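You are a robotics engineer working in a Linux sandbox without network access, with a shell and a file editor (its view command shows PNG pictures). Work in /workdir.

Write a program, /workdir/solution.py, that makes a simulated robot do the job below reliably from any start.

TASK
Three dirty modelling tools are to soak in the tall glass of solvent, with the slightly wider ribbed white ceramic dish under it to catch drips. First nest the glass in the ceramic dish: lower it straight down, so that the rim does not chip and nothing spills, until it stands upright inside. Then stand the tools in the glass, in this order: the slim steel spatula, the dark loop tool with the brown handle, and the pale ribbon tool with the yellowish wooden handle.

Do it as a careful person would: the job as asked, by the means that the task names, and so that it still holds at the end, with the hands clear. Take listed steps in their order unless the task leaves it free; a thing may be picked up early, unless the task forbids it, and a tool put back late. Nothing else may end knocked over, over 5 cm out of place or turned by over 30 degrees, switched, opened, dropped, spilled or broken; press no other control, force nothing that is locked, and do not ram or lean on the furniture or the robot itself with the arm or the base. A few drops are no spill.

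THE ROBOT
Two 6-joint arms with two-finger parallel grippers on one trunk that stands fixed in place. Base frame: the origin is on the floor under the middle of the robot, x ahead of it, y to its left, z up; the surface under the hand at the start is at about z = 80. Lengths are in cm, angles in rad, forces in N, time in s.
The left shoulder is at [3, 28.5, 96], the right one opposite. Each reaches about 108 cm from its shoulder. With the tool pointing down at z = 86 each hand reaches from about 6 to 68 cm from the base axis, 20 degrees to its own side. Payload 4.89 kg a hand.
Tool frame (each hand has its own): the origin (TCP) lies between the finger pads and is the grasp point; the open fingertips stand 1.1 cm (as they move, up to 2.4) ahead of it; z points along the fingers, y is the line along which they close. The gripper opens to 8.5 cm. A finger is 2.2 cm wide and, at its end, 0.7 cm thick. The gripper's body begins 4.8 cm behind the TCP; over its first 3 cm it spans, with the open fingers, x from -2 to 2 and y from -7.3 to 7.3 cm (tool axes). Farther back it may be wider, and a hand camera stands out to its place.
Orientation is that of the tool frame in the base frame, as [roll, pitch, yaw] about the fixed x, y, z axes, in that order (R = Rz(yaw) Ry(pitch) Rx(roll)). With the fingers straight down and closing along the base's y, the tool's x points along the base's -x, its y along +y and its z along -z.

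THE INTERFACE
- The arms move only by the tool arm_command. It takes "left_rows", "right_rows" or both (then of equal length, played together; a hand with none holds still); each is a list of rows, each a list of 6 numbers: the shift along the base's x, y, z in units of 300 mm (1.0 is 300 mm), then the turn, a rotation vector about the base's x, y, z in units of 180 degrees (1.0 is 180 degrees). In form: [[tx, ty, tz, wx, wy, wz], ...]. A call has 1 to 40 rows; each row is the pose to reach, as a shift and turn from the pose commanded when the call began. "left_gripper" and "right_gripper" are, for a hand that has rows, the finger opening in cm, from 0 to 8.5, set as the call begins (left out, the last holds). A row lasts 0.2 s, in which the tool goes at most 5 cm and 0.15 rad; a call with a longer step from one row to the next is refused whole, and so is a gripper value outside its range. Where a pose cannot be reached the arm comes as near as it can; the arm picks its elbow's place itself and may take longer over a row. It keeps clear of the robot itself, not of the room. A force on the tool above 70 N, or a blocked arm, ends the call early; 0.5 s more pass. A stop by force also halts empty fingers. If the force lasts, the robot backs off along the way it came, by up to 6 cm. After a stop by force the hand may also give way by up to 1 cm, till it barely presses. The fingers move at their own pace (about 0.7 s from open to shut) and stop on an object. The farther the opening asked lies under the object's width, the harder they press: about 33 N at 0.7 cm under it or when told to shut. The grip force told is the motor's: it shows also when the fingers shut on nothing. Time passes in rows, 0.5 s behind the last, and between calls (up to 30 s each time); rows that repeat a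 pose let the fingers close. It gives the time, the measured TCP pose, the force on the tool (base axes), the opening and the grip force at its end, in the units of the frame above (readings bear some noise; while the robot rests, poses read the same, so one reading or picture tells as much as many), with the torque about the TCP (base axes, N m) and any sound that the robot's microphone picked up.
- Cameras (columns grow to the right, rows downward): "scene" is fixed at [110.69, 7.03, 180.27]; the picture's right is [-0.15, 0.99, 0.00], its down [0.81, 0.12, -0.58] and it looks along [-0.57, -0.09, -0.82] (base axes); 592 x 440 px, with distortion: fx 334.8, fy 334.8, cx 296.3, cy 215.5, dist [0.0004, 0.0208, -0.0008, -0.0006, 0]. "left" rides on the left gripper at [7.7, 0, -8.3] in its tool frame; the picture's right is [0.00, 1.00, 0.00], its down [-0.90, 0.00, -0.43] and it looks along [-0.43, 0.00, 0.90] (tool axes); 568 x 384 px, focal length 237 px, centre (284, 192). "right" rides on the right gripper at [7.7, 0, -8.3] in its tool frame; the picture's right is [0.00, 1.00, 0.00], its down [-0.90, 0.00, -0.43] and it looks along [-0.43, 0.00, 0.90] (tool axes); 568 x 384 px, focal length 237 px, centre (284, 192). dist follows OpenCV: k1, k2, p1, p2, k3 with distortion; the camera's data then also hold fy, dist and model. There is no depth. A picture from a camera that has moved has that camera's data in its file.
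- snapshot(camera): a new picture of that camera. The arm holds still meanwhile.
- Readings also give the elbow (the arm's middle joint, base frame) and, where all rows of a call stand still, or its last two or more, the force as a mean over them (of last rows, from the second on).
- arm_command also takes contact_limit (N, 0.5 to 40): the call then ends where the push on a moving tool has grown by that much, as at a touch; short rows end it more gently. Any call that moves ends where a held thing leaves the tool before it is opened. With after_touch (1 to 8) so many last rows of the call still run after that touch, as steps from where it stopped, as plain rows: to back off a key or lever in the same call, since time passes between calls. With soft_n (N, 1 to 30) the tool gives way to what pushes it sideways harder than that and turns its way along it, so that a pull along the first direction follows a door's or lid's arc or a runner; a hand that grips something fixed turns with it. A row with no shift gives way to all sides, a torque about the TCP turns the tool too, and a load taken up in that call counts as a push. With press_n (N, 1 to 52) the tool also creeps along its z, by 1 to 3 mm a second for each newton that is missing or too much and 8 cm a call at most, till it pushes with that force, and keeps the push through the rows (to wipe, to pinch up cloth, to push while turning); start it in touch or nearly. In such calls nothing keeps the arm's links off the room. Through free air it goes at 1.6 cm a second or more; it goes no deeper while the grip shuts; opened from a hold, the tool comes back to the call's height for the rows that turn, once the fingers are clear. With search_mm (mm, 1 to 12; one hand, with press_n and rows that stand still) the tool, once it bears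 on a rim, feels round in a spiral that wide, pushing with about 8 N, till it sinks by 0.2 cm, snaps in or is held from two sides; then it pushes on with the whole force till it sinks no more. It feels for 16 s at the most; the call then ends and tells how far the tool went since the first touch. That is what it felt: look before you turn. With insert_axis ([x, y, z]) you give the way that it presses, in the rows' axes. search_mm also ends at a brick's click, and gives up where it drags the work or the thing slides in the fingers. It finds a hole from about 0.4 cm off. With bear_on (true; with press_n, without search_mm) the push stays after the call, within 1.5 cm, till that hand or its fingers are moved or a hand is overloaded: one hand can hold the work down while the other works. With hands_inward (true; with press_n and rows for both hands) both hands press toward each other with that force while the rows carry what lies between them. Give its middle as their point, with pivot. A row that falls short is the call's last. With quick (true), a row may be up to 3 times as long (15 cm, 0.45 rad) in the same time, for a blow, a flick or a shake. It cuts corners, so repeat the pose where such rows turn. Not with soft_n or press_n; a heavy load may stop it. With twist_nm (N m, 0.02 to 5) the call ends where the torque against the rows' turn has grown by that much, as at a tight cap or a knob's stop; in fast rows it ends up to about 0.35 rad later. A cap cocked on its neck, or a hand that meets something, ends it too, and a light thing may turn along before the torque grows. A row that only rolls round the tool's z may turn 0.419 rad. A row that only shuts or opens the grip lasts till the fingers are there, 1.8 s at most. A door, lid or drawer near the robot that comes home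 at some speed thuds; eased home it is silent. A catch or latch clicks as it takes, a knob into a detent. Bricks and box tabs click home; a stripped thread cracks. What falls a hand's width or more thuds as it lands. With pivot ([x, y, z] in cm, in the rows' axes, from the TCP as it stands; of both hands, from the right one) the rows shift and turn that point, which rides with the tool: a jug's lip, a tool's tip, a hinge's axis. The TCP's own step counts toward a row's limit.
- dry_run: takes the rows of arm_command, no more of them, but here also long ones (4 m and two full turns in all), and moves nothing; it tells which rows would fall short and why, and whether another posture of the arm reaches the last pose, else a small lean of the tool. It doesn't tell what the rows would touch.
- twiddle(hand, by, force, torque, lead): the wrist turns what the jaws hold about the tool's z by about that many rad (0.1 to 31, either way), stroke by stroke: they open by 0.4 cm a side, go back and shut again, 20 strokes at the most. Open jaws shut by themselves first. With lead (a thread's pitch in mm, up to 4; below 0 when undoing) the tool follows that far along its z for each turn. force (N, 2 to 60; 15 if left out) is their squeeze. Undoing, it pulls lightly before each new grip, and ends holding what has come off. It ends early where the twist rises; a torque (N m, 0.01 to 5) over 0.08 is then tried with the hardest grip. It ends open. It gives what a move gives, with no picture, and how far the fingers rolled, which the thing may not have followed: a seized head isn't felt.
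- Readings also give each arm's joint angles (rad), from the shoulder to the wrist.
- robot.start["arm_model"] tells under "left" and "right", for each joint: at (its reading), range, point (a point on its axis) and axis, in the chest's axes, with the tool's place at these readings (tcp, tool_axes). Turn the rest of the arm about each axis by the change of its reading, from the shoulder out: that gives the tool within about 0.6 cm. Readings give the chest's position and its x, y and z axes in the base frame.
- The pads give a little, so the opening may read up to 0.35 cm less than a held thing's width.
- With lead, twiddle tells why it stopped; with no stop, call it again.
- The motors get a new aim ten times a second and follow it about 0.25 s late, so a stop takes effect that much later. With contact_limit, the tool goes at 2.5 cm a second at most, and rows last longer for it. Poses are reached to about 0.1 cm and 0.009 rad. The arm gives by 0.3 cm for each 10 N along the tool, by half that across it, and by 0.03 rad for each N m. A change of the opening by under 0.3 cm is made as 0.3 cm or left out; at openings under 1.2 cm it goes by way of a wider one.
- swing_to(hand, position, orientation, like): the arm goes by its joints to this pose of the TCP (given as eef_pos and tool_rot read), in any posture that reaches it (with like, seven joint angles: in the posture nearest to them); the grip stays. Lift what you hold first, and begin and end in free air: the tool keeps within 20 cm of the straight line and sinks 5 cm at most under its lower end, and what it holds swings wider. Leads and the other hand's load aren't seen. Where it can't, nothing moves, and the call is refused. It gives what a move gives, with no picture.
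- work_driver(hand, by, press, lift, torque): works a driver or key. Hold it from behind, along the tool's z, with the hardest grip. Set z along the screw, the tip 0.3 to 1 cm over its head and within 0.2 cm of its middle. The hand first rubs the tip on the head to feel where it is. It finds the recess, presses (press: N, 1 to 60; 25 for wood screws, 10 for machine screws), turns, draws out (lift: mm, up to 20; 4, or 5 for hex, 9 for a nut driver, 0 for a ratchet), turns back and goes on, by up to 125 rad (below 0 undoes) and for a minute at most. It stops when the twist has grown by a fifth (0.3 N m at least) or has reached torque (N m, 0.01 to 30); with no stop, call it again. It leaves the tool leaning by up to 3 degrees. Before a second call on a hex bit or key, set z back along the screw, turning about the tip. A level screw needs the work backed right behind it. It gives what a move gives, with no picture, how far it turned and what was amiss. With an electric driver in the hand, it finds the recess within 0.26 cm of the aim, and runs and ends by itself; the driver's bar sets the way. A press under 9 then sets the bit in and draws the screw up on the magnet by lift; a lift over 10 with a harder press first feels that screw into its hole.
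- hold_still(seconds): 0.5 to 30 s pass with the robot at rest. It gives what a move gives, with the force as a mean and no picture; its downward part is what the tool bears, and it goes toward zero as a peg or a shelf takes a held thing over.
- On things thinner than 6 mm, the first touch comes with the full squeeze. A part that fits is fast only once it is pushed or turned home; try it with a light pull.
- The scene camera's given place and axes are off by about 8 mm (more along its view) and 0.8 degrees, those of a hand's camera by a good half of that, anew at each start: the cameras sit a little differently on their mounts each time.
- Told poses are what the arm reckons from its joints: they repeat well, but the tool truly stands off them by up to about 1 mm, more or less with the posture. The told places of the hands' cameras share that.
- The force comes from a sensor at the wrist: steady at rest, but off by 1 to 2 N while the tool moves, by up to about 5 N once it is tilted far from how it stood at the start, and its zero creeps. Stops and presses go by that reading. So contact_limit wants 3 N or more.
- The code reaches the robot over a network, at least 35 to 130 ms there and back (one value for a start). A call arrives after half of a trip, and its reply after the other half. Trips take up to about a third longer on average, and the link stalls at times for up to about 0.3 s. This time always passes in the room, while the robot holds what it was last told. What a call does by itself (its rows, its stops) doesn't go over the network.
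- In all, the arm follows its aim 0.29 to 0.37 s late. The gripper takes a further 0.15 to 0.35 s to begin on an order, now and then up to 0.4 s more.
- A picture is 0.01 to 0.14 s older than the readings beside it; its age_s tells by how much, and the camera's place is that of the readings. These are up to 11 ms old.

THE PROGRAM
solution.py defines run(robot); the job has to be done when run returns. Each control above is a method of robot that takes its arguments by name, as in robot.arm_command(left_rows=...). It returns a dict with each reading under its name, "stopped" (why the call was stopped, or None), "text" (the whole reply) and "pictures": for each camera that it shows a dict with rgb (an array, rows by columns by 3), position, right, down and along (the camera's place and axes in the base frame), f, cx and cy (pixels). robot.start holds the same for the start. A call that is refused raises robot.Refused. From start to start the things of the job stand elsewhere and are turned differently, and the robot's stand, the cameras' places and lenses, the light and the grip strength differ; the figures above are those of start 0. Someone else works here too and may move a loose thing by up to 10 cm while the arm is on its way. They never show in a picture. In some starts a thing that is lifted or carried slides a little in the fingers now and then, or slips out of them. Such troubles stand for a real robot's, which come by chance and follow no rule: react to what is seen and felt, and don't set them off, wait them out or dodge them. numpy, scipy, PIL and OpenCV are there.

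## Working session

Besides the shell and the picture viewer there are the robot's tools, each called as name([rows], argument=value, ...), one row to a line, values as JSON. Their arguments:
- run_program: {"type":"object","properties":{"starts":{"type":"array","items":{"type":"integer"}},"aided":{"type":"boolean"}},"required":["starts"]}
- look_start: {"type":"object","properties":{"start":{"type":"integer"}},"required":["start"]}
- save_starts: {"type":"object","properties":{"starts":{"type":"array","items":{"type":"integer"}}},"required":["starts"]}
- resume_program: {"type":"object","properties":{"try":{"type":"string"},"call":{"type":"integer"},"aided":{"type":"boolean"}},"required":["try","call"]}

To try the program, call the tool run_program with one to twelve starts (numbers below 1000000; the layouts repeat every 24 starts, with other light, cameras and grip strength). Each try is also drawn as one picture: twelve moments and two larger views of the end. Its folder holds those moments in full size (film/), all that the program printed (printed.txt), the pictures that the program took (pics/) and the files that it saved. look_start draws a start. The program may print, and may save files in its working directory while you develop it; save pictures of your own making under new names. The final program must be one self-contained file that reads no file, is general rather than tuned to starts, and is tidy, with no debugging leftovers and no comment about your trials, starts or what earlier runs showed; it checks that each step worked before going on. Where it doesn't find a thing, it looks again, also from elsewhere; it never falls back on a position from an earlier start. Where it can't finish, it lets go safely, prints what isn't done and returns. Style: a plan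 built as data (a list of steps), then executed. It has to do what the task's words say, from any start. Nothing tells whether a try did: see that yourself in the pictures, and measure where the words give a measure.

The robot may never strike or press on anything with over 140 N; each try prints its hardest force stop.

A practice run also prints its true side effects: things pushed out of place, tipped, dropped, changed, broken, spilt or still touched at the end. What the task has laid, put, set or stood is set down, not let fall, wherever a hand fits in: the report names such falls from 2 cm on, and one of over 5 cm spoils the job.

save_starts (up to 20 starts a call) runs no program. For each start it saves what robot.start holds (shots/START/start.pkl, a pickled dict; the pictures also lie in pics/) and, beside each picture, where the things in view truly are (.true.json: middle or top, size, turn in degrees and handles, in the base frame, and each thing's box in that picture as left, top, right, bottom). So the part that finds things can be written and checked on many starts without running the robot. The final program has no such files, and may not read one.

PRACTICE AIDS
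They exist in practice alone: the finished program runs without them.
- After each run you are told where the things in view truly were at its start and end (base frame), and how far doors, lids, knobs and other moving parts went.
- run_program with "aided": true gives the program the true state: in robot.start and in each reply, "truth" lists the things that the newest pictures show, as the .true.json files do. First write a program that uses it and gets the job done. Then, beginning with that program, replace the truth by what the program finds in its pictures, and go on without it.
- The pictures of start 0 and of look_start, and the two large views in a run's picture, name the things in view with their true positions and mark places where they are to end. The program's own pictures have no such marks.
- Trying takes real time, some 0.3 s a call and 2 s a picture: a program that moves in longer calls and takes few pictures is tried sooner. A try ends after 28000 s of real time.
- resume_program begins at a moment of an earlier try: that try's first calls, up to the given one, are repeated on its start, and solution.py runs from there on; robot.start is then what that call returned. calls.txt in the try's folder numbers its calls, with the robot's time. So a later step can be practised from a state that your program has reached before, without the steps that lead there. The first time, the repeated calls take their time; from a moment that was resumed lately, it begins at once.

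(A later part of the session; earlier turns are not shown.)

```bash
cd /workdir; for s in 38; do awk '/plan_grasp.*pale/{f=1} f' runs/030_start$s/log.txt | grep -v "plan_insertion\|find_tool/examine\|look_into" | cut -c1-210 | head -120; done
```

```text
  529  788   plan_grasp  -> Grasp(left 2.0 lean 53 twist 0)Rod(pale r butt [87.7  11.54 87.88] tip [99.18  0.82 85.42] 0.64) 
  556  812    grip  -> 2.69 
  556  813     pic 76 call 197 left pick_up/aim [84.16 14.85 95.26]
  556  813     fit_rod  -> Rod(pale r butt [87.71 11.5  87.87] tip [99.2   0.78 85.41] 0.67) 
  560  816    feel  -> False (array([-0.01,  0.03,  0.05]), [-0.6, -0.2, -1.3], 2.69)
  560  817     pic 77 call 199 left pick_up/aim [87.76 11.47 91.91]
  560  817     fit_rod  -> Rod(pale r butt [87.92 11.26 87.82] tip [99.55  0.7  85.36] 0.66) 
  562  818    feel  -> False (array([ 0.01, -0.05, -0.04]), [-0.7, -0.5, -1.5], 2.69)
  565  829    feel  -> True (array([-0.04,  0.04,  0.81]), [-0.3, -0.2, -0.4], 2.69)
  568  849    grip  -> 1.28 
  570  852    grip  -> 2.75 
  573  855    feel  -> False (array([ 0.08,  0.02, -0.01]), [-1.0, 0.4, -2.4], 2.75)
  573  856     pic 78 call 206 left pick_up/aim [88.07 11.23 91.8 ]
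  573  856     fit_rod  -> Rod(pale r butt [88.18 10.99 87.76] tip [100.09   0.75  85.3 ] 0.71) 
  575  858    feel  -> False (array([-0.03,  0.01,  0.04]), [-1.4, 0.8, -1.8], 2.75)
  578  868    feel  -> True (array([-0.02,  0.04,  1.3 ]), [-0.6, 0.0, -1.8], 2.75)
  581  880    grip  -> 0.00 
  584  884    grip  -> 2.69 
  586  886 PRINT Trying to stand the pale ribbon tool in the glass: the fingers did not close on the pale ribbon tool.
  596  896     grip  -> 8.52 
  601  902       MOVED pale ribbon tool [94.0, 5.6, 86.4] -43.0 16 [85.0, 87.8]
  601  902       MOVED bamboo board [74.4, 15.6, 86.0] -71.0 0 [85.5, 86.6]
  601  902       MOVED pliers arm [68.5, 22.4, 87.1] None None None
  601  902       MOVED long-nosed pliers [65.2, 21.6, 87.1] -123.0 0 [86.5, 87.6]
  601  902       MOVED clay twist [73.2, -7.4, 87.2] None None None
  601  902       MOVED brown wooden board [85.9, -14.5, 86.4] -70.0 0 [85.5, 87.3]
  601  902       MOVED muscle chart [84.2, -17.0, 87.4] None None None
  601  902       MOVED size list [84.0, -17.0, 87.3] None None None
  618  924       MOVED clay nugget [65.6, -14.8, 86.0] None None None
  618  924       MOVED purple clay shaper [63.6, -7.7, 85.8] -109.0 1 [85.4, 86.2]
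  618  935    examine  -> Rod(pale r butt [88.27 10.85 87.95] tip [99.97  0.34 85.57] 0.66) ('guess', 'Rod(pale r butt [87.7  11.54 87.55] tip [99.27  0.74 86.07] 0.64)', 'TRUE [94.0, 5.6, 86.4] yaw -43.0 tilt 
  618  938   plan_grasp  -> Grasp(left 2.0 lean 53 twist 0)Rod(pale r butt [88.27 10.85 87.95] tip [99.97  0.34 85.57] 0.66) 
  647  964    grip  -> 2.72 
  647  965     pic 82 call 224 left pick_up/aim [84.63 14.11 95.32]
  647  965     fit_rod  -> Rod(pale r butt [88.16 10.97 87.97] tip [99.88  0.49 85.59] 0.68) 
  651  969    feel  -> False (array([ 0.02, -0.01,  0.05]), [-0.8, 0.4, -1.4], 2.72)
  651  969     pic 83 call 226 left pick_up/aim [88.24 10.9  92.02]
  651  969     fit_rod  -> Rod(pale r butt [88.14 10.92 87.97] tip [99.94  0.53 85.59] 0.68) 
  653  971    feel  -> False (array([0.03, 0.02, 0.01]), [-0.7, 0.6, -2.1], 2.72)
  656  977    feel  -> True (array([-0.01,  0.06,  0.79]), [-0.4, -0.1, -2.1], 2.72)
  659  982    grip  -> 1.28 
  662  990    grip  -> 2.75 
  665  993    feel  -> False (array([-0.03, -0.05,  0.05]), [-0.5, -0.1, -2.0], 2.75)
  665  994     pic 84 call 233 left pick_up/aim [88.17 10.81 92.01]
  665  994     fit_rod  -> Rod(pale r butt [88.37 10.56 87.91] tip [100.46   0.51  85.53] 0.71) 
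  667  996    feel  -> False (array([0.02, 0.01, 0.02]), [-0.5, 1.0, -1.7], 2.75)
  669 1005    feel  -> True (array([0.05, 0.03, 1.4 ]), [-0.8, -0.2, -2.1], 2.75)
  672 1010    grip  -> 0.00 
  675 1014    grip  -> 2.69 
  677 1016 PRINT Trying to stand the pale ribbon tool in the glass: the fingers did not close on the pale ribbon tool.
  687 1026     grip  -> 8.52 
  692 1031       MOVED pale ribbon tool [94.4, 5.5, 86.4] -39.0 16 [85.0, 87.8]
  692 1031       MOVED bamboo board [74.8, 15.8, 86.0] -73.0 0 [85.5, 86.6]
  692 1031       MOVED pliers arm [69.0, 22.8, 87.1] None None None
  692 1031       MOVED long-nosed pliers [65.7, 22.1, 87.1] -125.0 0 [86.5, 87.6]
  692 1031       MOVED brown wooden board [85.5, -14.6, 86.4] -71.0 0 [85.5, 87.3]
  692 1031       MOVED muscle chart [83.8, -17.0, 87.4] None None None
  712 1055       MOVED size list [83.6, -17.0, 87.3] None None None
  712 1055       MOVED clay nugget [65.2, -14.3, 86.0] None None None
  712 1055       MOVED purple clay shaper [63.5, -7.2, 85.8] -111.0 1 [85.4, 86.2]
  712 1067    examine  -> Rod(pale r butt [88.35 10.51 87.5 ] tip [100.53   0.44  85.79] 0.63) ('guess', 'Rod(pale r butt [88.27 10.85 87.54] tip [100.04   0.27  85.97] 0.66)', 'TRUE [94.4, 5.5, 86.4] yaw -39.0
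  712 1070   plan_grasp  -> Grasp(left 2.0 lean 45 twist -14)Rod(pale r butt [88.35 10.51 87.5 ] tip [100.53   0.44  85.79] 0.63) 
  741 1096    grip  -> 3.43 
  741 1097     pic 88 call 253 left pick_up/aim [86.35 13.95 95.14]
  741 1097     fit_rod  -> Rod(pale r butt [88.47 10.4  87.48] tip [100.68   0.36  85.77] 0.67) 
  745 1100    feel  -> False (array([ 0.04,  0.04, -0.02]), [-0.7, 0.2, -0.8], 3.43)
  745 1100     pic 89 call 255 left pick_up/aim [89.17 10.37 91.69]
  745 1100     fit_rod  -> Rod(pale r butt [88.37 10.42 87.49] tip [100.63   0.44  85.78] 0.61) 
  747 1102    feel  -> False (array([-0.02, -0.04, -0.03]), [0.2, -0.2, -0.5], 3.43)
  749 1106    feel  -> True (array([-0.02,  0.06,  1.44]), [-0.1, -0.3, -0.8], 3.43)
  752 1118    grip  -> 0.00 
  755 1123    grip  -> 3.40 
  758 1125 PRINT Trying to stand the pale ribbon tool in the glass: the fingers did not close on the pale ribbon tool.
  767 1135     grip  -> 8.52 
  773 1141       MOVED pale ribbon tool [94.1, 5.0, 86.4] -46.0 15 [85.0, 87.8]
  792 1174    examine  -> Rod(pale r butt [88.41 10.96 87.16] tip [99.34 -0.54 86.11] 0.51) ('guess', 'Rod(pale r butt [88.35 10.51 87.54] tip [100.54   0.43  85.92] 0.63)', 'TRUE [94.1, 5.0, 86.4] yaw -46.0 ti
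  792 1178   plan_grasp  -> Grasp(left 3.0 lean 53 twist 0)Rod(pale r butt [88.41 10.96 87.16] tip [99.34 -0.54 86.11] 0.51) 
  822 1203    grip  -> 2.72 
  822 1204     pic 93 call 275 left pick_up/aim [85.7  13.74 94.64]
  822 1204     fit_rod  -> Rod(pale r butt [88.58 10.7  87.14] tip [99.57 -0.74 86.09] 0.62) 
  826 1207    feel  -> False (array([ 0.01,  0.01, -0.04]), [-0.1, -0.5, -1.5], 2.72)
  826 1208     pic 94 call 277 left pick_up/aim [89.35  9.92 91.19]
  826 1208     fit_rod  -> Rod(pale r butt [88.58 10.65 87.13] tip [99.63 -0.73 86.09] 0.56) 
  828 1209    feel  -> False (array([0.02, 0.05, 0.06]), [0.1, -0.3, -0.7], 2.72)
  829 1212    feel  -> True (array([0.01, 0.06, 2.26]), [0.3, -0.2, 0.0], 2.72)
  832 1215    grip  -> 0.00 
  835 1219    grip  -> 2.69 
  837 1222 PRINT Trying to stand the pale ribbon tool in the glass: the fingers did not close on the pale ribbon tool.
  846 1230     grip  -> 8.52 
  872 1268    examine  -> Rod(pale r butt [88.34 10.73 87.9 ] tip [99.45 -0.38 85.44] 0.54) ('guess', 'Rod(pale r butt [88.41 10.96 87.55] tip [99.32 -0.51 86.06] 0.51)', 'TRUE [94.1, 5.0, 86.4] yaw -46.0 tilt 
  872 1271   plan_grasp  -> Grasp(left 2.0 lean 53 twist 0)Rod(pale r butt [88.34 10.73 87.9 ] tip [99.45 -0.38 85.44] 0.54) 
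  903 1297    grip  -> 2.72 
  903 1297     pic 98 call 297 left pick_up/aim [84.89 14.2  95.33]
  903 1297     fit_rod  -> Rod(pale r butt [88.37 10.73 87.9 ] tip [99.45 -0.4  85.43] 0.56) 
  907 1300    feel  -> False (array([ 0.01, -0.04,  0.01]), [-0.2, -0.4, -1.3], 2.72)
  907 1301     pic 99 call 299 left pick_up/aim [88.43 10.63 91.89]
  907 1301     fit_rod  -> Rod(pale r butt [88.38 10.72 87.89] tip [99.48 -0.39 85.43] 0.53) 
  909 1303    feel  -> False (array([ 0.03,  0.07, -0.04]), [0.1, -0.3, -0.7], 2.72)
  912 1308    feel  -> True (array([-0.04,  0.06,  0.85]), [-0.2, -1.0, -1.7], 2.72)
  915 1312    grip  -> 1.39 
  918 1315    grip  -> 2.69 
  921 1318    feel  -> False (array([-0.04,  0.04, -0.03]), [0.5, -0.9, -2.2], 2.69)
  921 1318     pic 100 call 306 left pick_up/aim [88.39 10.7  91.85]
  921 1318       MOVED pliers arm [69.5, 23.0, 87.1] None None None
  921 1318       MOVED long-nosed pliers [66.1, 22.4, 87.1] -126.0 0 [86.5, 87.6]
  921 1318     fit_rod  -> Rod(pale r butt [88.54 10.51 87.85] tip [99.59 -0.65 85.39] 0.58) 
  923 1320    feel  -> False (array([-0.02, -0.05,  0.08]), [-0.1, -0.3, -1.5], 2.69)
  926 1325    feel  -> True (array([-0.06,  0.03,  1.16]), [0.0, -0.2, -1.3], 2.69)
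  929 1331    grip  -> 0.59 
  932 1336    grip  -> 2.69 
  935 1339    feel  -> False (array([-0.01,  0.01,  0.02]), [-0.3, 0.0, -2.5], 2.69)
  935 1340     pic 101 call 313 left pick_up/aim [88.59 10.46 91.85]
  935 1340       MOVED pale ribbon tool [94.8, 5.2, 86.4] -42.0 16 [85.0, 87.8]
  935 1340       MOVED bamboo board [75.4, 16.1, 86.0] -75.0 0 [85.5, 86.6]
  935 1340       MOVED pliers arm [69.9, 23.3, 87.1] None None None
  935 1340       MOVED clay twist [72.8, -6.8, 87.3] None None None
  935 1340       MOVED long-nosed pliers [66.5, 22.7, 87.1] -127.0 0 [86.5, 87.6]
  935 1340       MOVED brown wooden board [85.0, -14.6, 86.4] -73.0 0 [85.5, 87.3]
  935 1340       MOVED muscle chart [83.3, -17.0, 87.4] None None None
  935 1340       MOVED size list [83.1, -17.0, 87.3] None None None
```

```bash
cd /workdir; ls runs/030_start40; for s in 51 60 37 39 40; do echo == $s; awk '/plan_grasp.*pale/{f=1} f' runs/030_start$s/log.txt | grep "plan_grasp\|grip  -> [01]\.\|feel  -> True\|PRINT\|MOVED pale\|MOVED bamboo\|fit_rod" | cut -c1-150 | sed 's/Rod(pale r//; s/(array//' ; done; grep -c "MOVED bamboo" runs/019*/log.txt runs/020*/log.txt
```

```text
bench.pkl
calls.txt
film
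film.png
log.pkl
log.txt
mounts.pkl
pics
printed.txt
solution.py
== 51
  548  826   plan_grasp  -> Grasp(left 2.0 lean 53 twist 0) butt [87.39 11.77 88.03] tip [98.93  1.1  85.63] 0.61) 
  577  852     fit_rod  ->  butt [87.46 11.61 88.01] tip [98.97  0.91 85.6 ] 0.63) 
  581  856     fit_rod  ->  butt [87.39 11.42 88.  ] tip [99.07  0.9  85.59] 0.68) 
  587  863    feel  -> True ([-0.03, -0.02,  0.56]), [1.1, -2.3, 2.9], 2.74)
  590  870    grip  -> 1.41 
  596  877     fit_rod  ->  butt [87.35 11.29 87.99] tip [99.08  0.83 85.58] 0.70) 
  602  884    feel  -> True ([ 0.02, -0.03,  0.57]), [1.1, -1.4, 3.6], 2.77)
  604  891    grip  -> 1.41 
  610  898     fit_rod  ->  butt [87.36 11.03 87.96] tip [99.3   0.8  85.55] 0.69) 
  616  910    feel  -> True ([-0.05,  0.02,  0.75]), [1.2, -2.1, 2.2], 2.77)
  618  921    grip  -> 1.29 
  624  933     fit_rod  ->  butt [87.45 10.89 87.94] tip [99.64  0.97 85.53] 0.71) 
  629  947    feel  -> True ([-0.02,  0.04,  0.93]), [0.9, -1.5, 2.4], 2.63)
  632  989    grip  -> 0.59 
  639 1006       MOVED pale ribbon tool [94.6, 6.9, 86.4] -28.0 18 [85.0, 87.9]
  639 1006       MOVED bamboo board [74.1, 15.4, 86.0] -70.0 0 [85.5, 86.6]
  639 1006     fit_rod  ->  butt [87.36 10.81 87.94] tip [99.67  1.05 85.53] 0.25) 
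  644 1010 PRINT Trying to stand the pale ribbon tool in the glass: the pale ribbon tool is no longer where it was.
  679 1067   plan_grasp  -> Grasp(left 2.0 lean 53 twist -14) butt [87.48 10.56 87.73] tip [101.5    3.25  86.06] 0.67) 
  708 1093     fit_rod  ->  butt [87.21 10.72 87.77] tip [101.16   3.28  86.1 ] 0.70) 
  712 1097     fit_rod  ->  butt [87.35 10.51 87.74] tip [101.39   3.24  86.07] 0.74) 
  717 1108    feel  -> True ([-0.03,  0.09,  0.97]), [0.6, -1.6, 2.1], 3.48)
  720 1115    grip  -> 0.70 
  726 1123       MOVED pale ribbon tool [93.7, 5.3, 86.6] -42.0 118 [85.0, 88.3]
  726 1123     fit_rod  ->  butt [87.86 10.34 87.68] tip [99.57 -0.29 86.02] 0.47) 
  731 1128    feel  -> True ([ 0.01, -0.04,  1.64]), [1.4, -2.2, 2.7], 3.4)
  734 1137    grip  -> 0.63 
  739 1164     fit_rod  ->  butt [87.83 10.21 87.68] tip [99.37 -0.59 86.01] 0.50) 
  743 1168    feel  -> True ([-0.  , -0.02,  1.7 ]), [1.3, -2.0, 2.9], 2.66)
  746 1175    grip  -> 0.67 
  751 1187     fit_rod  ->  butt [87.64 10.31 87.7 ] tip [99.85  0.26 86.03] 0.47) 
  756 1198    feel  -> True ([-0.05,  0.06,  1.41]), [1.0, -2.3, 2.1], 2.66)
  758 1203    grip  -> 0.70 
  764 1209     fit_rod  ->  butt [87.63 10.03 87.68] tip [99.95  0.13 86.02] 0.53) 
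  768 1215    feel  -> True ([0.  , 0.05, 1.7 ]), [1.8, -2.5, 3.0], 2.66)
  770 1228    grip  -> 0.67 
  787 1257    feel  -> True ([0.01, 0.04, 3.08]), [1.9, -3.4, 2.1], 0.63)
  792 1262 PRINT Trying to stand the pale ribbon tool in the glass: the pale ribbon tool has to be laid out for a better grip.
  804 1275       MOVED pale ribbon tool [34.5, 9.5, 80.4] -119.0 166 [79.8, 81.0]
  813 1301   plan_grasp  -> Grasp(left 2.0 lean 53 twist 20) butt [38.51 16.75 80.14] tip [31.05  2.73 80.97] 0.56) 
  837 1320     fit_rod  ->  butt [38.59 16.52 80.15] tip [30.71  2.73 80.98] 0.60) 
  840 1324     fit_rod  ->  butt [38.47 16.75 80.14] tip [31.05  2.72 80.97] 0.68) 
  845 1328    feel  -> True ([-0.01, -0.03,  1.51]), [2.4, -2.9, 2.1], 3.74)
  848 1331    grip  -> 0.78 
  860 1356       MOVED pale ribbon tool [35.0, 11.5, 84.8] -105.0 85 [83.4, 86.2]
  873 1381       MOVED pale ribbon tool [27.2, 10.7, 108.4] 18.0 96 [100.4, 116.4]
  888 1408    feel  -> True ([ 0.05, -0.07,  2.22]), [1.9, -1.6, 1.6], 0.7)
  890 1413    grip  -> 1.89 
  907 1431       MOVED pale ribbon tool [25.9, 11.4, 89.8] -15.0 106 [82.0, 97.6]
  941 1471 PRINT Done: the glass stands in the dish with the tools in it.
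== 60
  573  850   plan_grasp  -> Grasp(left 2.0 lean 53 twist 0) butt [87.67  6.72 87.45] tip [99.21 -4.13 86.15] 0.63) 
  600  874     fit_rod  ->  butt [87.54  6.91 87.47] tip [98.87 -4.17 86.17] 0.64) 
  603  878     fit_rod  ->  butt [87.78  6.81 87.45] tip [99.02 -4.36 86.15] 0.63) 
  608  885    feel  -> True ([ 0.01, -0.02,  1.03]), [0.9, -3.1, 1.5], 2.71)
  610  891    grip  -> 1.39 
  616  899     fit_rod  ->  butt [87.64  6.77 87.45] tip [98.96 -4.31 86.15] 0.67) 
  620  905    feel  -> True ([0.03, 0.04, 1.03]), [1.0, -3.3, 1.9], 2.67)
  623  911    grip  -> 1.39 
  628  918     fit_rod  ->  butt [87.78  6.76 87.44] tip [99.   -4.43 86.14] 0.68) 
  633  924    feel  -> True ([-0.03,  0.02,  1.04]), [0.9, -3.3, 1.4], 2.67)
  636  932    grip  -> 1.39 
  641  938     fit_rod  ->  butt [87.8   6.67 87.44] tip [98.99 -4.55 86.14] 0.64) 
  646  944    feel  -> True ([-0.  , -0.07,  1.05]), [0.7, -3.1, 1.3], 2.67)
  649  951    grip  -> 1.39 
  654  957     fit_rod  ->  butt [87.88  6.65 87.43] tip [99.04 -4.6  86.13] 0.68) 
  659  964    feel  -> True ([-0.  , -0.03,  1.03]), [0.7, -3.3, 1.5], 2.67)
  662  969    grip  -> 1.35 
  683 1004    feel  -> True ([-0.04,  0.02,  2.24]), [-1.7, 3.1, 1.7], 1.35)
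  687 1009 PRINT Trying to stand the pale ribbon tool in the glass: the pale ribbon tool has to be laid out for a better grip.
  698 1021       MOVED pale ribbon tool [37.8, 30.3, 80.4] 120.0 14 [79.8, 81.0]
  705 1045   plan_grasp  -> Grasp(right 2.0 lean 53 twist -20) butt [42.05 22.99 80.48] tip [33.97 36.68 80.05] 0.62) 
  731 1070     fit_rod  ->  butt [41.78 23.46 80.47] tip [33.8  37.21 80.03] 0.76) 
  735 1074     fit_rod  ->  butt [41.88 23.46 80.47] tip [33.83 37.16 80.04] 0.78) 
  739 1078    feel  -> True ([0.03, 0.01, 1.33]), [1.9, 3.9, 2.4], 3.73)
  742 1081    grip  -> 0.79 
  756 1104       MOVED pale ribbon tool [40.8, 26.9, 85.1] 107.0 97 [84.1, 86.2]
  767 1123       MOVED pale ribbon tool [31.4, 24.1, 109.5] -82.0 98 [101.5, 117.4]
  781 1144    feel  -> True ([-0.02,  0.04,  1.58]), [-0.3, 1.4, 2.1], 0.76)
  784 1149    grip  -> 1.88 
  804 1166       MOVED pale ribbon tool [31.3, 25.2, 90.0] -61.0 100 [82.0, 97.9]
  831 1196 PRINT Done: the glass stands in the dish with the tools in it.
== 37
  515  765   plan_grasp  -> Grasp(left 2.0 lean 53 twist 0) butt [87.91 16.46 87.43] tip [99.26  5.45 85.78] 0.60) 
  542  784     fit_rod  ->  butt [88.07 16.23 87.4 ] tip [99.4   5.19 85.75] 0.67) 
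  545  787     fit_rod  ->  butt [88.12 16.3  87.4 ] tip [99.37  5.18 85.75] 0.69) 
  550  800    feel  -> True ([-0.05,  0.07,  1.25]), [-0.6, -0.7, 1.3], 2.76)
  552  811    grip  -> 1.28 
  558  819     fit_rod  ->  butt [88.26 16.42 87.4 ] tip [99.36  5.15 85.75] 0.68) 
  563  824    feel  -> True ([-0.02,  0.03,  1.16]), [-0.6, -0.2, 2.0], 2.68)
  565  831    grip  -> 1.48 
  571  842     fit_rod  ->  butt [88.35 16.38 87.39] tip [99.45  5.11 85.74] 0.70) 
  575  855    feel  -> True ([-0.01,  0.06,  1.18]), [0.0, -0.1, 1.2], 2.68)
  578  863    grip  -> 1.48 
  584  870     fit_rod  ->  butt [88.38 16.32 87.39] tip [99.39  4.97 85.73] 0.72) 
  588  876    feel  -> True ([0.  , 0.03, 1.31]), [-0.6, -0.1, 1.1], 2.76)
  591  881    grip  -> 0.80 
  611  913       MOVED pale ribbon tool [35.0, 24.4, 85.1] -137.0 88 [84.0, 86.3]
  623  935       MOVED pale ribbon tool [34.7, 10.4, 109.3] 70.0 94 [101.3, 117.3]
  642  962    grip  -> 1.92 
  663  982       MOVED pale ribbon tool [34.2, 9.3, 90.1] 84.0 95 [82.0, 98.1]
  686 1009 PRINT Done: the glass stands in the dish with the tools in it.
== 39
  537  821   plan_grasp  -> Grasp(left 2.0 lean 53 twist 0) butt [87.98 16.47 87.76] tip [99.48  5.67 85.88] 0.59) 
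  567  845     fit_rod  ->  butt [87.88 16.67 87.79] tip [99.17  5.63 85.9 ] 0.69) 
  570  848     fit_rod  ->  butt [87.92 16.61 87.78] tip [99.18  5.54 85.89] 0.69) 
  576  854    feel  -> True ([-0.  ,  0.  ,  0.76]), [-0.3, 1.3, -1.2], 2.72)
  578  860    grip  -> 1.32 
  584  866     fit_rod  ->  butt [88.06 16.8  87.78] tip [99.18  5.59 85.9 ] 0.69) 
  589  872    feel  -> True ([-0.01, -0.04,  0.72]), [-0.5, 1.8, -0.2], 2.68)
  592  879    grip  -> 1.32 
  597  889     fit_rod  ->  butt [88.2  16.86 87.78] tip [99.24  5.57 85.89] 0.69) 
  602  895    feel  -> True ([-0.  ,  0.03,  0.76]), [0.0, 1.1, 0.1], 2.68)
  605  901    grip  -> 1.48 
  610  907     fit_rod  ->  butt [88.25 16.99 87.78] tip [99.2   5.62 85.9 ] 0.71) 
  616  913    feel  -> True ([-0.  , -0.03,  0.73]), [-0.3, 1.5, -0.6], 2.76)
  618  920    grip  -> 1.48 
  624  927     fit_rod  ->  butt [88.22 16.96 87.78] tip [99.09  5.51 85.9 ] 0.70) 
  629  934    feel  -> True ([-0.01,  0.01,  0.76]), [-0.3, 1.6, -0.6], 2.72)
  632  940    grip  -> 1.36 
  654  976    feel  -> True ([-0.01,  0.03,  2.14]), [-3.3, -0.6, 3.1], 1.32)
  659  981 PRINT Trying to stand the pale ribbon tool in the glass: the pale ribbon tool has to be laid out for a better grip.
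  672  996       MOVED pale ribbon tool [34.6, 11.9, 80.4] 135.0 9 [79.8, 81.0]
  682 1020   plan_grasp  -> Grasp(right 2.0 lean 53 twist 0) butt [40.47  6.13 80.56] tip [29.2  17.33 79.93] 0.60) 
  705 1042     fit_rod  ->  butt [40.21  6.45 80.54] tip [29.02 17.74 79.92] 0.70) 
  709 1045     fit_rod  ->  butt [40.23  6.42 80.54] tip [29.07 17.73 79.92] 0.75) 
  713 1049    feel  -> True ([-0.01, -0.02,  1.35]), [-1.4, 1.5, -3.0], 2.76)
  716 1053    grip  -> 1.48 
  721 1058     fit_rod  ->  butt [40.2   6.47 80.54] tip [28.99 17.73 79.91] 0.75) 
  725 1062    feel  -> True ([-0.05,  0.  ,  1.32]), [-0.5, 1.3, -4.0], 2.76)
  727 1065    grip  -> 1.48 
  732 1070     fit_rod  ->  butt [40.28  6.37 80.55] tip [29.13 17.68 79.92] 0.75) 
  737 1073    feel  -> True ([ 0.03, -0.05,  1.34]), [-0.6, 1.2, -3.7], 2.76)
  739 1077    grip  -> 1.48 
  744 1082     fit_rod  ->  butt [40.3   6.42 80.54] tip [29.09 17.67 79.92] 0.74) 
  748 1086    feel  -> True ([0.03, 0.03, 1.31]), [-0.8, 1.2, -3.4], 2.76)
  751 1089    grip  -> 1.48 
  756 1094     fit_rod  ->  butt [40.3   6.52 80.54] tip [28.92 17.6  79.92] 0.75) 
  760 1098    feel  -> True ([-0.05,  0.02,  1.34]), [-1.4, 1.5, -3.0], 2.76)
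  763 1101    grip  -> 1.48 
  774 1118       MOVED pale ribbon tool [34.9, 11.8, 84.8] 136.0 10 [84.0, 85.6]
  786 1136       MOVED pale ribbon tool [38.8, 19.4, 109.3] -95.0 83 [101.3, 117.3]
  800 1157    feel  -> True ([ 0.02, -0.03,  1.21]), [-0.4, 1.3, -2.2], 1.48)
  802 1160    grip  -> 1.96 
  824 1179       MOVED pale ribbon tool [38.6, 20.2, 89.8] -99.0 75 [82.0, 97.6]
  857 1212 PRINT Done: the glass stands in the dish with the tools in it.
== 40
  602  888   plan_grasp  -> Grasp(left 2.0 lean 53 twist 0) butt [87.72 11.55 87.01] tip [99.21  0.59 86.13] 0.63) 
  628  908     fit_rod  ->  butt [87.73 11.45 87.  ] tip [99.27  0.55 86.13] 0.65) 
  632  912     fit_rod  ->  butt [87.68 11.34 87.  ] tip [99.39  0.62 86.12] 0.66) 
  636  917    feel  -> True ([-0.07,  0.02,  1.44]), [2.2, 3.5, 1.7], 2.71)
  639  923    grip  -> 1.36 
  644  930     fit_rod  ->  butt [87.62 11.39 87.  ] tip [99.17  0.49 86.13] 0.64) 
  649  935    feel  -> True ([ 0.03, -0.03,  1.45]), [3.1, 3.1, 1.7], 2.71)
  652  942    grip  -> 1.36 
  657  952     fit_rod  ->  butt [87.51 11.49 87.01] tip [99.06  0.59 86.14] 0.62) 
  662  958    feel  -> True ([-0.04, -0.02,  1.44]), [2.7, 3.4, 1.3], 2.71)
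  664  964    grip  -> 1.40 
  670  971     fit_rod  ->  butt [87.39 11.41 87.01] tip [99.01  0.6  86.14] 0.59) 
  675  978    feel  -> True ([ 0.03, -0.04,  1.45]), [1.9, 3.3, 2.4], 2.69)
  678  985    grip  -> 1.40 
  683  995     fit_rod  ->  butt [87.52 11.28 87.  ] tip [99.15  0.47 86.13] 0.66) 
  688 1001    feel  -> True ([-0.02,  0.  ,  1.44]), [2.1, 3.2, 1.9], 2.69)
  690 1007    grip  -> 1.40 
  707 1034    feel  -> True ([0.08, 0.01, 2.29]), [-2.3, 3.1, 1.0], 1.36)
  712 1039 PRINT Trying to stand the pale ribbon tool in the glass: the pale ribbon tool has to be laid out for a better grip.
  727 1054       MOVED pale ribbon tool [44.0, 2.8, 80.4] -106.0 14 [79.8, 81.0]
  742 1093   plan_grasp  -> Grasp(left 2.0 lean 53 twist 20) butt [46.44 11.15 80.2 ] tip [41.77 -4.   81.38] 0.52) 
  769 1117     fit_rod  ->  butt [46.42 10.91 80.22] tip [41.78 -4.26 81.4 ] 0.66) 
  772 1121     fit_rod  ->  butt [46.29 11.16 80.21] tip [42.15 -4.15 81.38] 0.72) 
  777 1125    feel  -> True ([ 0.02, -0.05,  1.42]), [-1.9, 4.6, 0.5], 3.73)
  779 1129    grip  -> 1.45 
  789 1139       MOVED pale ribbon tool [45.3, 2.5, 80.4] -95.0 14 [79.8, 81.0]
  789 1139     fit_rod  ->  butt [45.48 11.59 80.18] tip [46.47 -4.24 81.36] 0.18) 
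  794 1144 PRINT Trying to stand the pale ribbon tool in the glass: the pale ribbon tool is no longer where it was.
  824 1195   plan_grasp  -> Grasp(left 2.0 lean 53 twist 20) butt [45.93 11.12 80.26] tip [44.4  -4.68 81.3 ] 0.54) 
  847 1215     fit_rod  ->  butt [46.1  10.82 80.28] tip [44.49 -4.97 81.32] 0.62) 
  851 1219     fit_rod  ->  butt [46.13 10.85 80.28] tip [44.45 -4.92 81.32] 0.70) 
  855 1224    feel  -> True ([-0.  , -0.02,  1.37]), [-0.7, 3.8, 1.6], 3.73)
  858 1227    grip  -> 1.29 
  868 1238       MOVED pale ribbon tool [47.8, 2.7, 80.4] -76.0 9 [79.8, 81.0]
  868 1238     fit_rod  ->  butt [45.8  10.78 80.29] tip [49.61 -4.62 81.33] 0.76) 
  872 1242    feel  -> True ([0.04, 0.06, 1.4 ]), [-2.7, 3.1, 0.4], 3.75)
  875 1245    grip  -> 0.71 
  886 1256       MOVED pale ribbon tool [44.9, 2.5, 80.4] -94.0 14 [79.8, 81.0]
  886 1256     fit_rod  ->  butt [46.16 11.25 80.26] tip [44.19 -4.49 81.3 ] 0.54) 
  890 1260    feel  -> True ([-0.01,  0.02,  1.4 ]), [-0.3, 4.0, 1.4], 3.73)
  893 1263    grip  -> 1.45 
  904 1274       MOVED pale ribbon tool [46.0, 2.4, 80.4] -90.0 14 [79.8, 81.0]
  904 1274     fit_rod  ->  butt [45.01 11.44 80.24] tip [48.12 -4.12 81.28] 0.16) 
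  908 1278 PRINT Trying to stand the pale ribbon tool in the glass: the pale ribbon tool is no longer where it was.
  936 1326   plan_grasp  -> Grasp(left 2.0 lean 53 twist 20) butt [45.98 11.06 80.31] tip [45.73 -4.81 81.28] 0.50) 
  966 1356     fit_rod  ->  butt [45.99 10.7  80.33] tip [45.94 -5.17 81.3 ] 0.62) 
  970 1360     fit_rod  ->  butt [46.15 10.98 80.31] tip [45.83 -4.88 81.28] 0.70) 
  974 1365    feel  -> True ([ 0.01, -0.03,  1.34]), [0.1, 4.4, 1.4], 3.8)
  977 1369    grip  -> 1.45 
  988 1382       MOVED pale ribbon tool [47.5, 2.5, 80.4] -78.0 14 [79.8, 81.0]
  988 1382     fit_rod  ->  butt [45.2  11.31 80.28] tip [49.21 -4.04 81.25] 0.60) 
  992 1387    feel  -> True ([ 0.03, -0.  ,  1.4 ]), [-1.9, 3.8, 1.9], 3.75)
  995 1392    grip  -> 1.31 
 1006 1405       MOVED pale ribbon tool [46.1, 2.1, 80.4] -89.0 9 [79.8, 81.0]
 1006 1405     fit_rod  ->  butt [46.26 11.7  80.26] tip [45.97 -4.16 81.22] 0.58) 
 1010 1411    feel  -> True ([0.01, 0.06, 1.4 ]), [0.0, 4.8, 0.9], 3.73)
 1013 1415    grip  -> 0.00 
 1018 1421 PRINT Trying to stand the pale ribbon tool in the glass: the fingers did not close on the pale ribbon tool.
 1035 1438       MOVED pale ribbon tool [49.8, 1.5, 80.4] -65.0 9 [79.8, 81.0]
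 1047 1477   plan_grasp  -> Grasp(left 2.0 lean 53 twist -20) butt [46.18  9.08 80.53] tip [52.92 -5.31 80.79] 0.49) 
 1078 1509     fit_rod  ->  butt [46.39  9.1  80.53] tip [53.17 -5.28 80.79] 0.73) 
 1082 1513     fit_rod  ->  butt [46.31  9.   80.53] tip [53.12 -5.36 80.8 ] 0.76) 
 1087 1518    feel  -> True ([-0.01, -0.02,  1.23]), [-1.6, 3.9, 1.4], 3.75)
 1090 1521    grip  -> 1.45 
 1100 1533       MOVED pale ribbon tool [47.7, 1.0, 80.4] -83.0 14 [79.8, 81.0]
 1100 1533     fit_rod  ->  butt [46.81  9.07 80.53] tip [48.53 -6.73 80.8 ] 0.70) 
 1105 1538    feel  -> True ([-0.01,  0.02,  1.22]), [1.0, 3.2, 1.3], 3.73)
 1108 1542    grip  -> 0.76 
 1127 1576       MOVED pale ribbon tool [43.8, 2.9, 85.1] -107.0 88 [84.1, 86.1]
 1141 1598       MOVED pale ribbon tool [34.5, 2.3, 107.9] 127.0 95 [99.9, 115.9]
 1155 1616    feel  -> True ([0.01, 0.02, 1.75]), [-2.3, 2.4, -0.3], 0.76)
 1158 1619    grip  -> 1.84 
 1172 1632       MOVED pale ribbon tool [34.7, 1.9, 90.0] 127.0 98 [82.0, 98.0]
 1217 1681 PRINT Done: the glass stands in the dish with the tools in it.
runs/019_start11/log.txt:0
runs/019_start122/log.txt:0
runs/019_start127/log.txt:0
runs/019_start130/log.txt:0
runs/019_start137/log.txt:0
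runs/019_start143/log.txt:0
runs/019_start19/log.txt:0
runs/019_start4/log.txt:0
runs/020_start48/log.txt:0
runs/020_start49/log.txt:0
runs/020_start51/log.txt:0
runs/020_start53/log.txt:0
runs/020_start54/log.txt:0
runs/020_start56/log.txt:1
runs/020_start57/log.txt:0
runs/020_start60/log.txt:0
```

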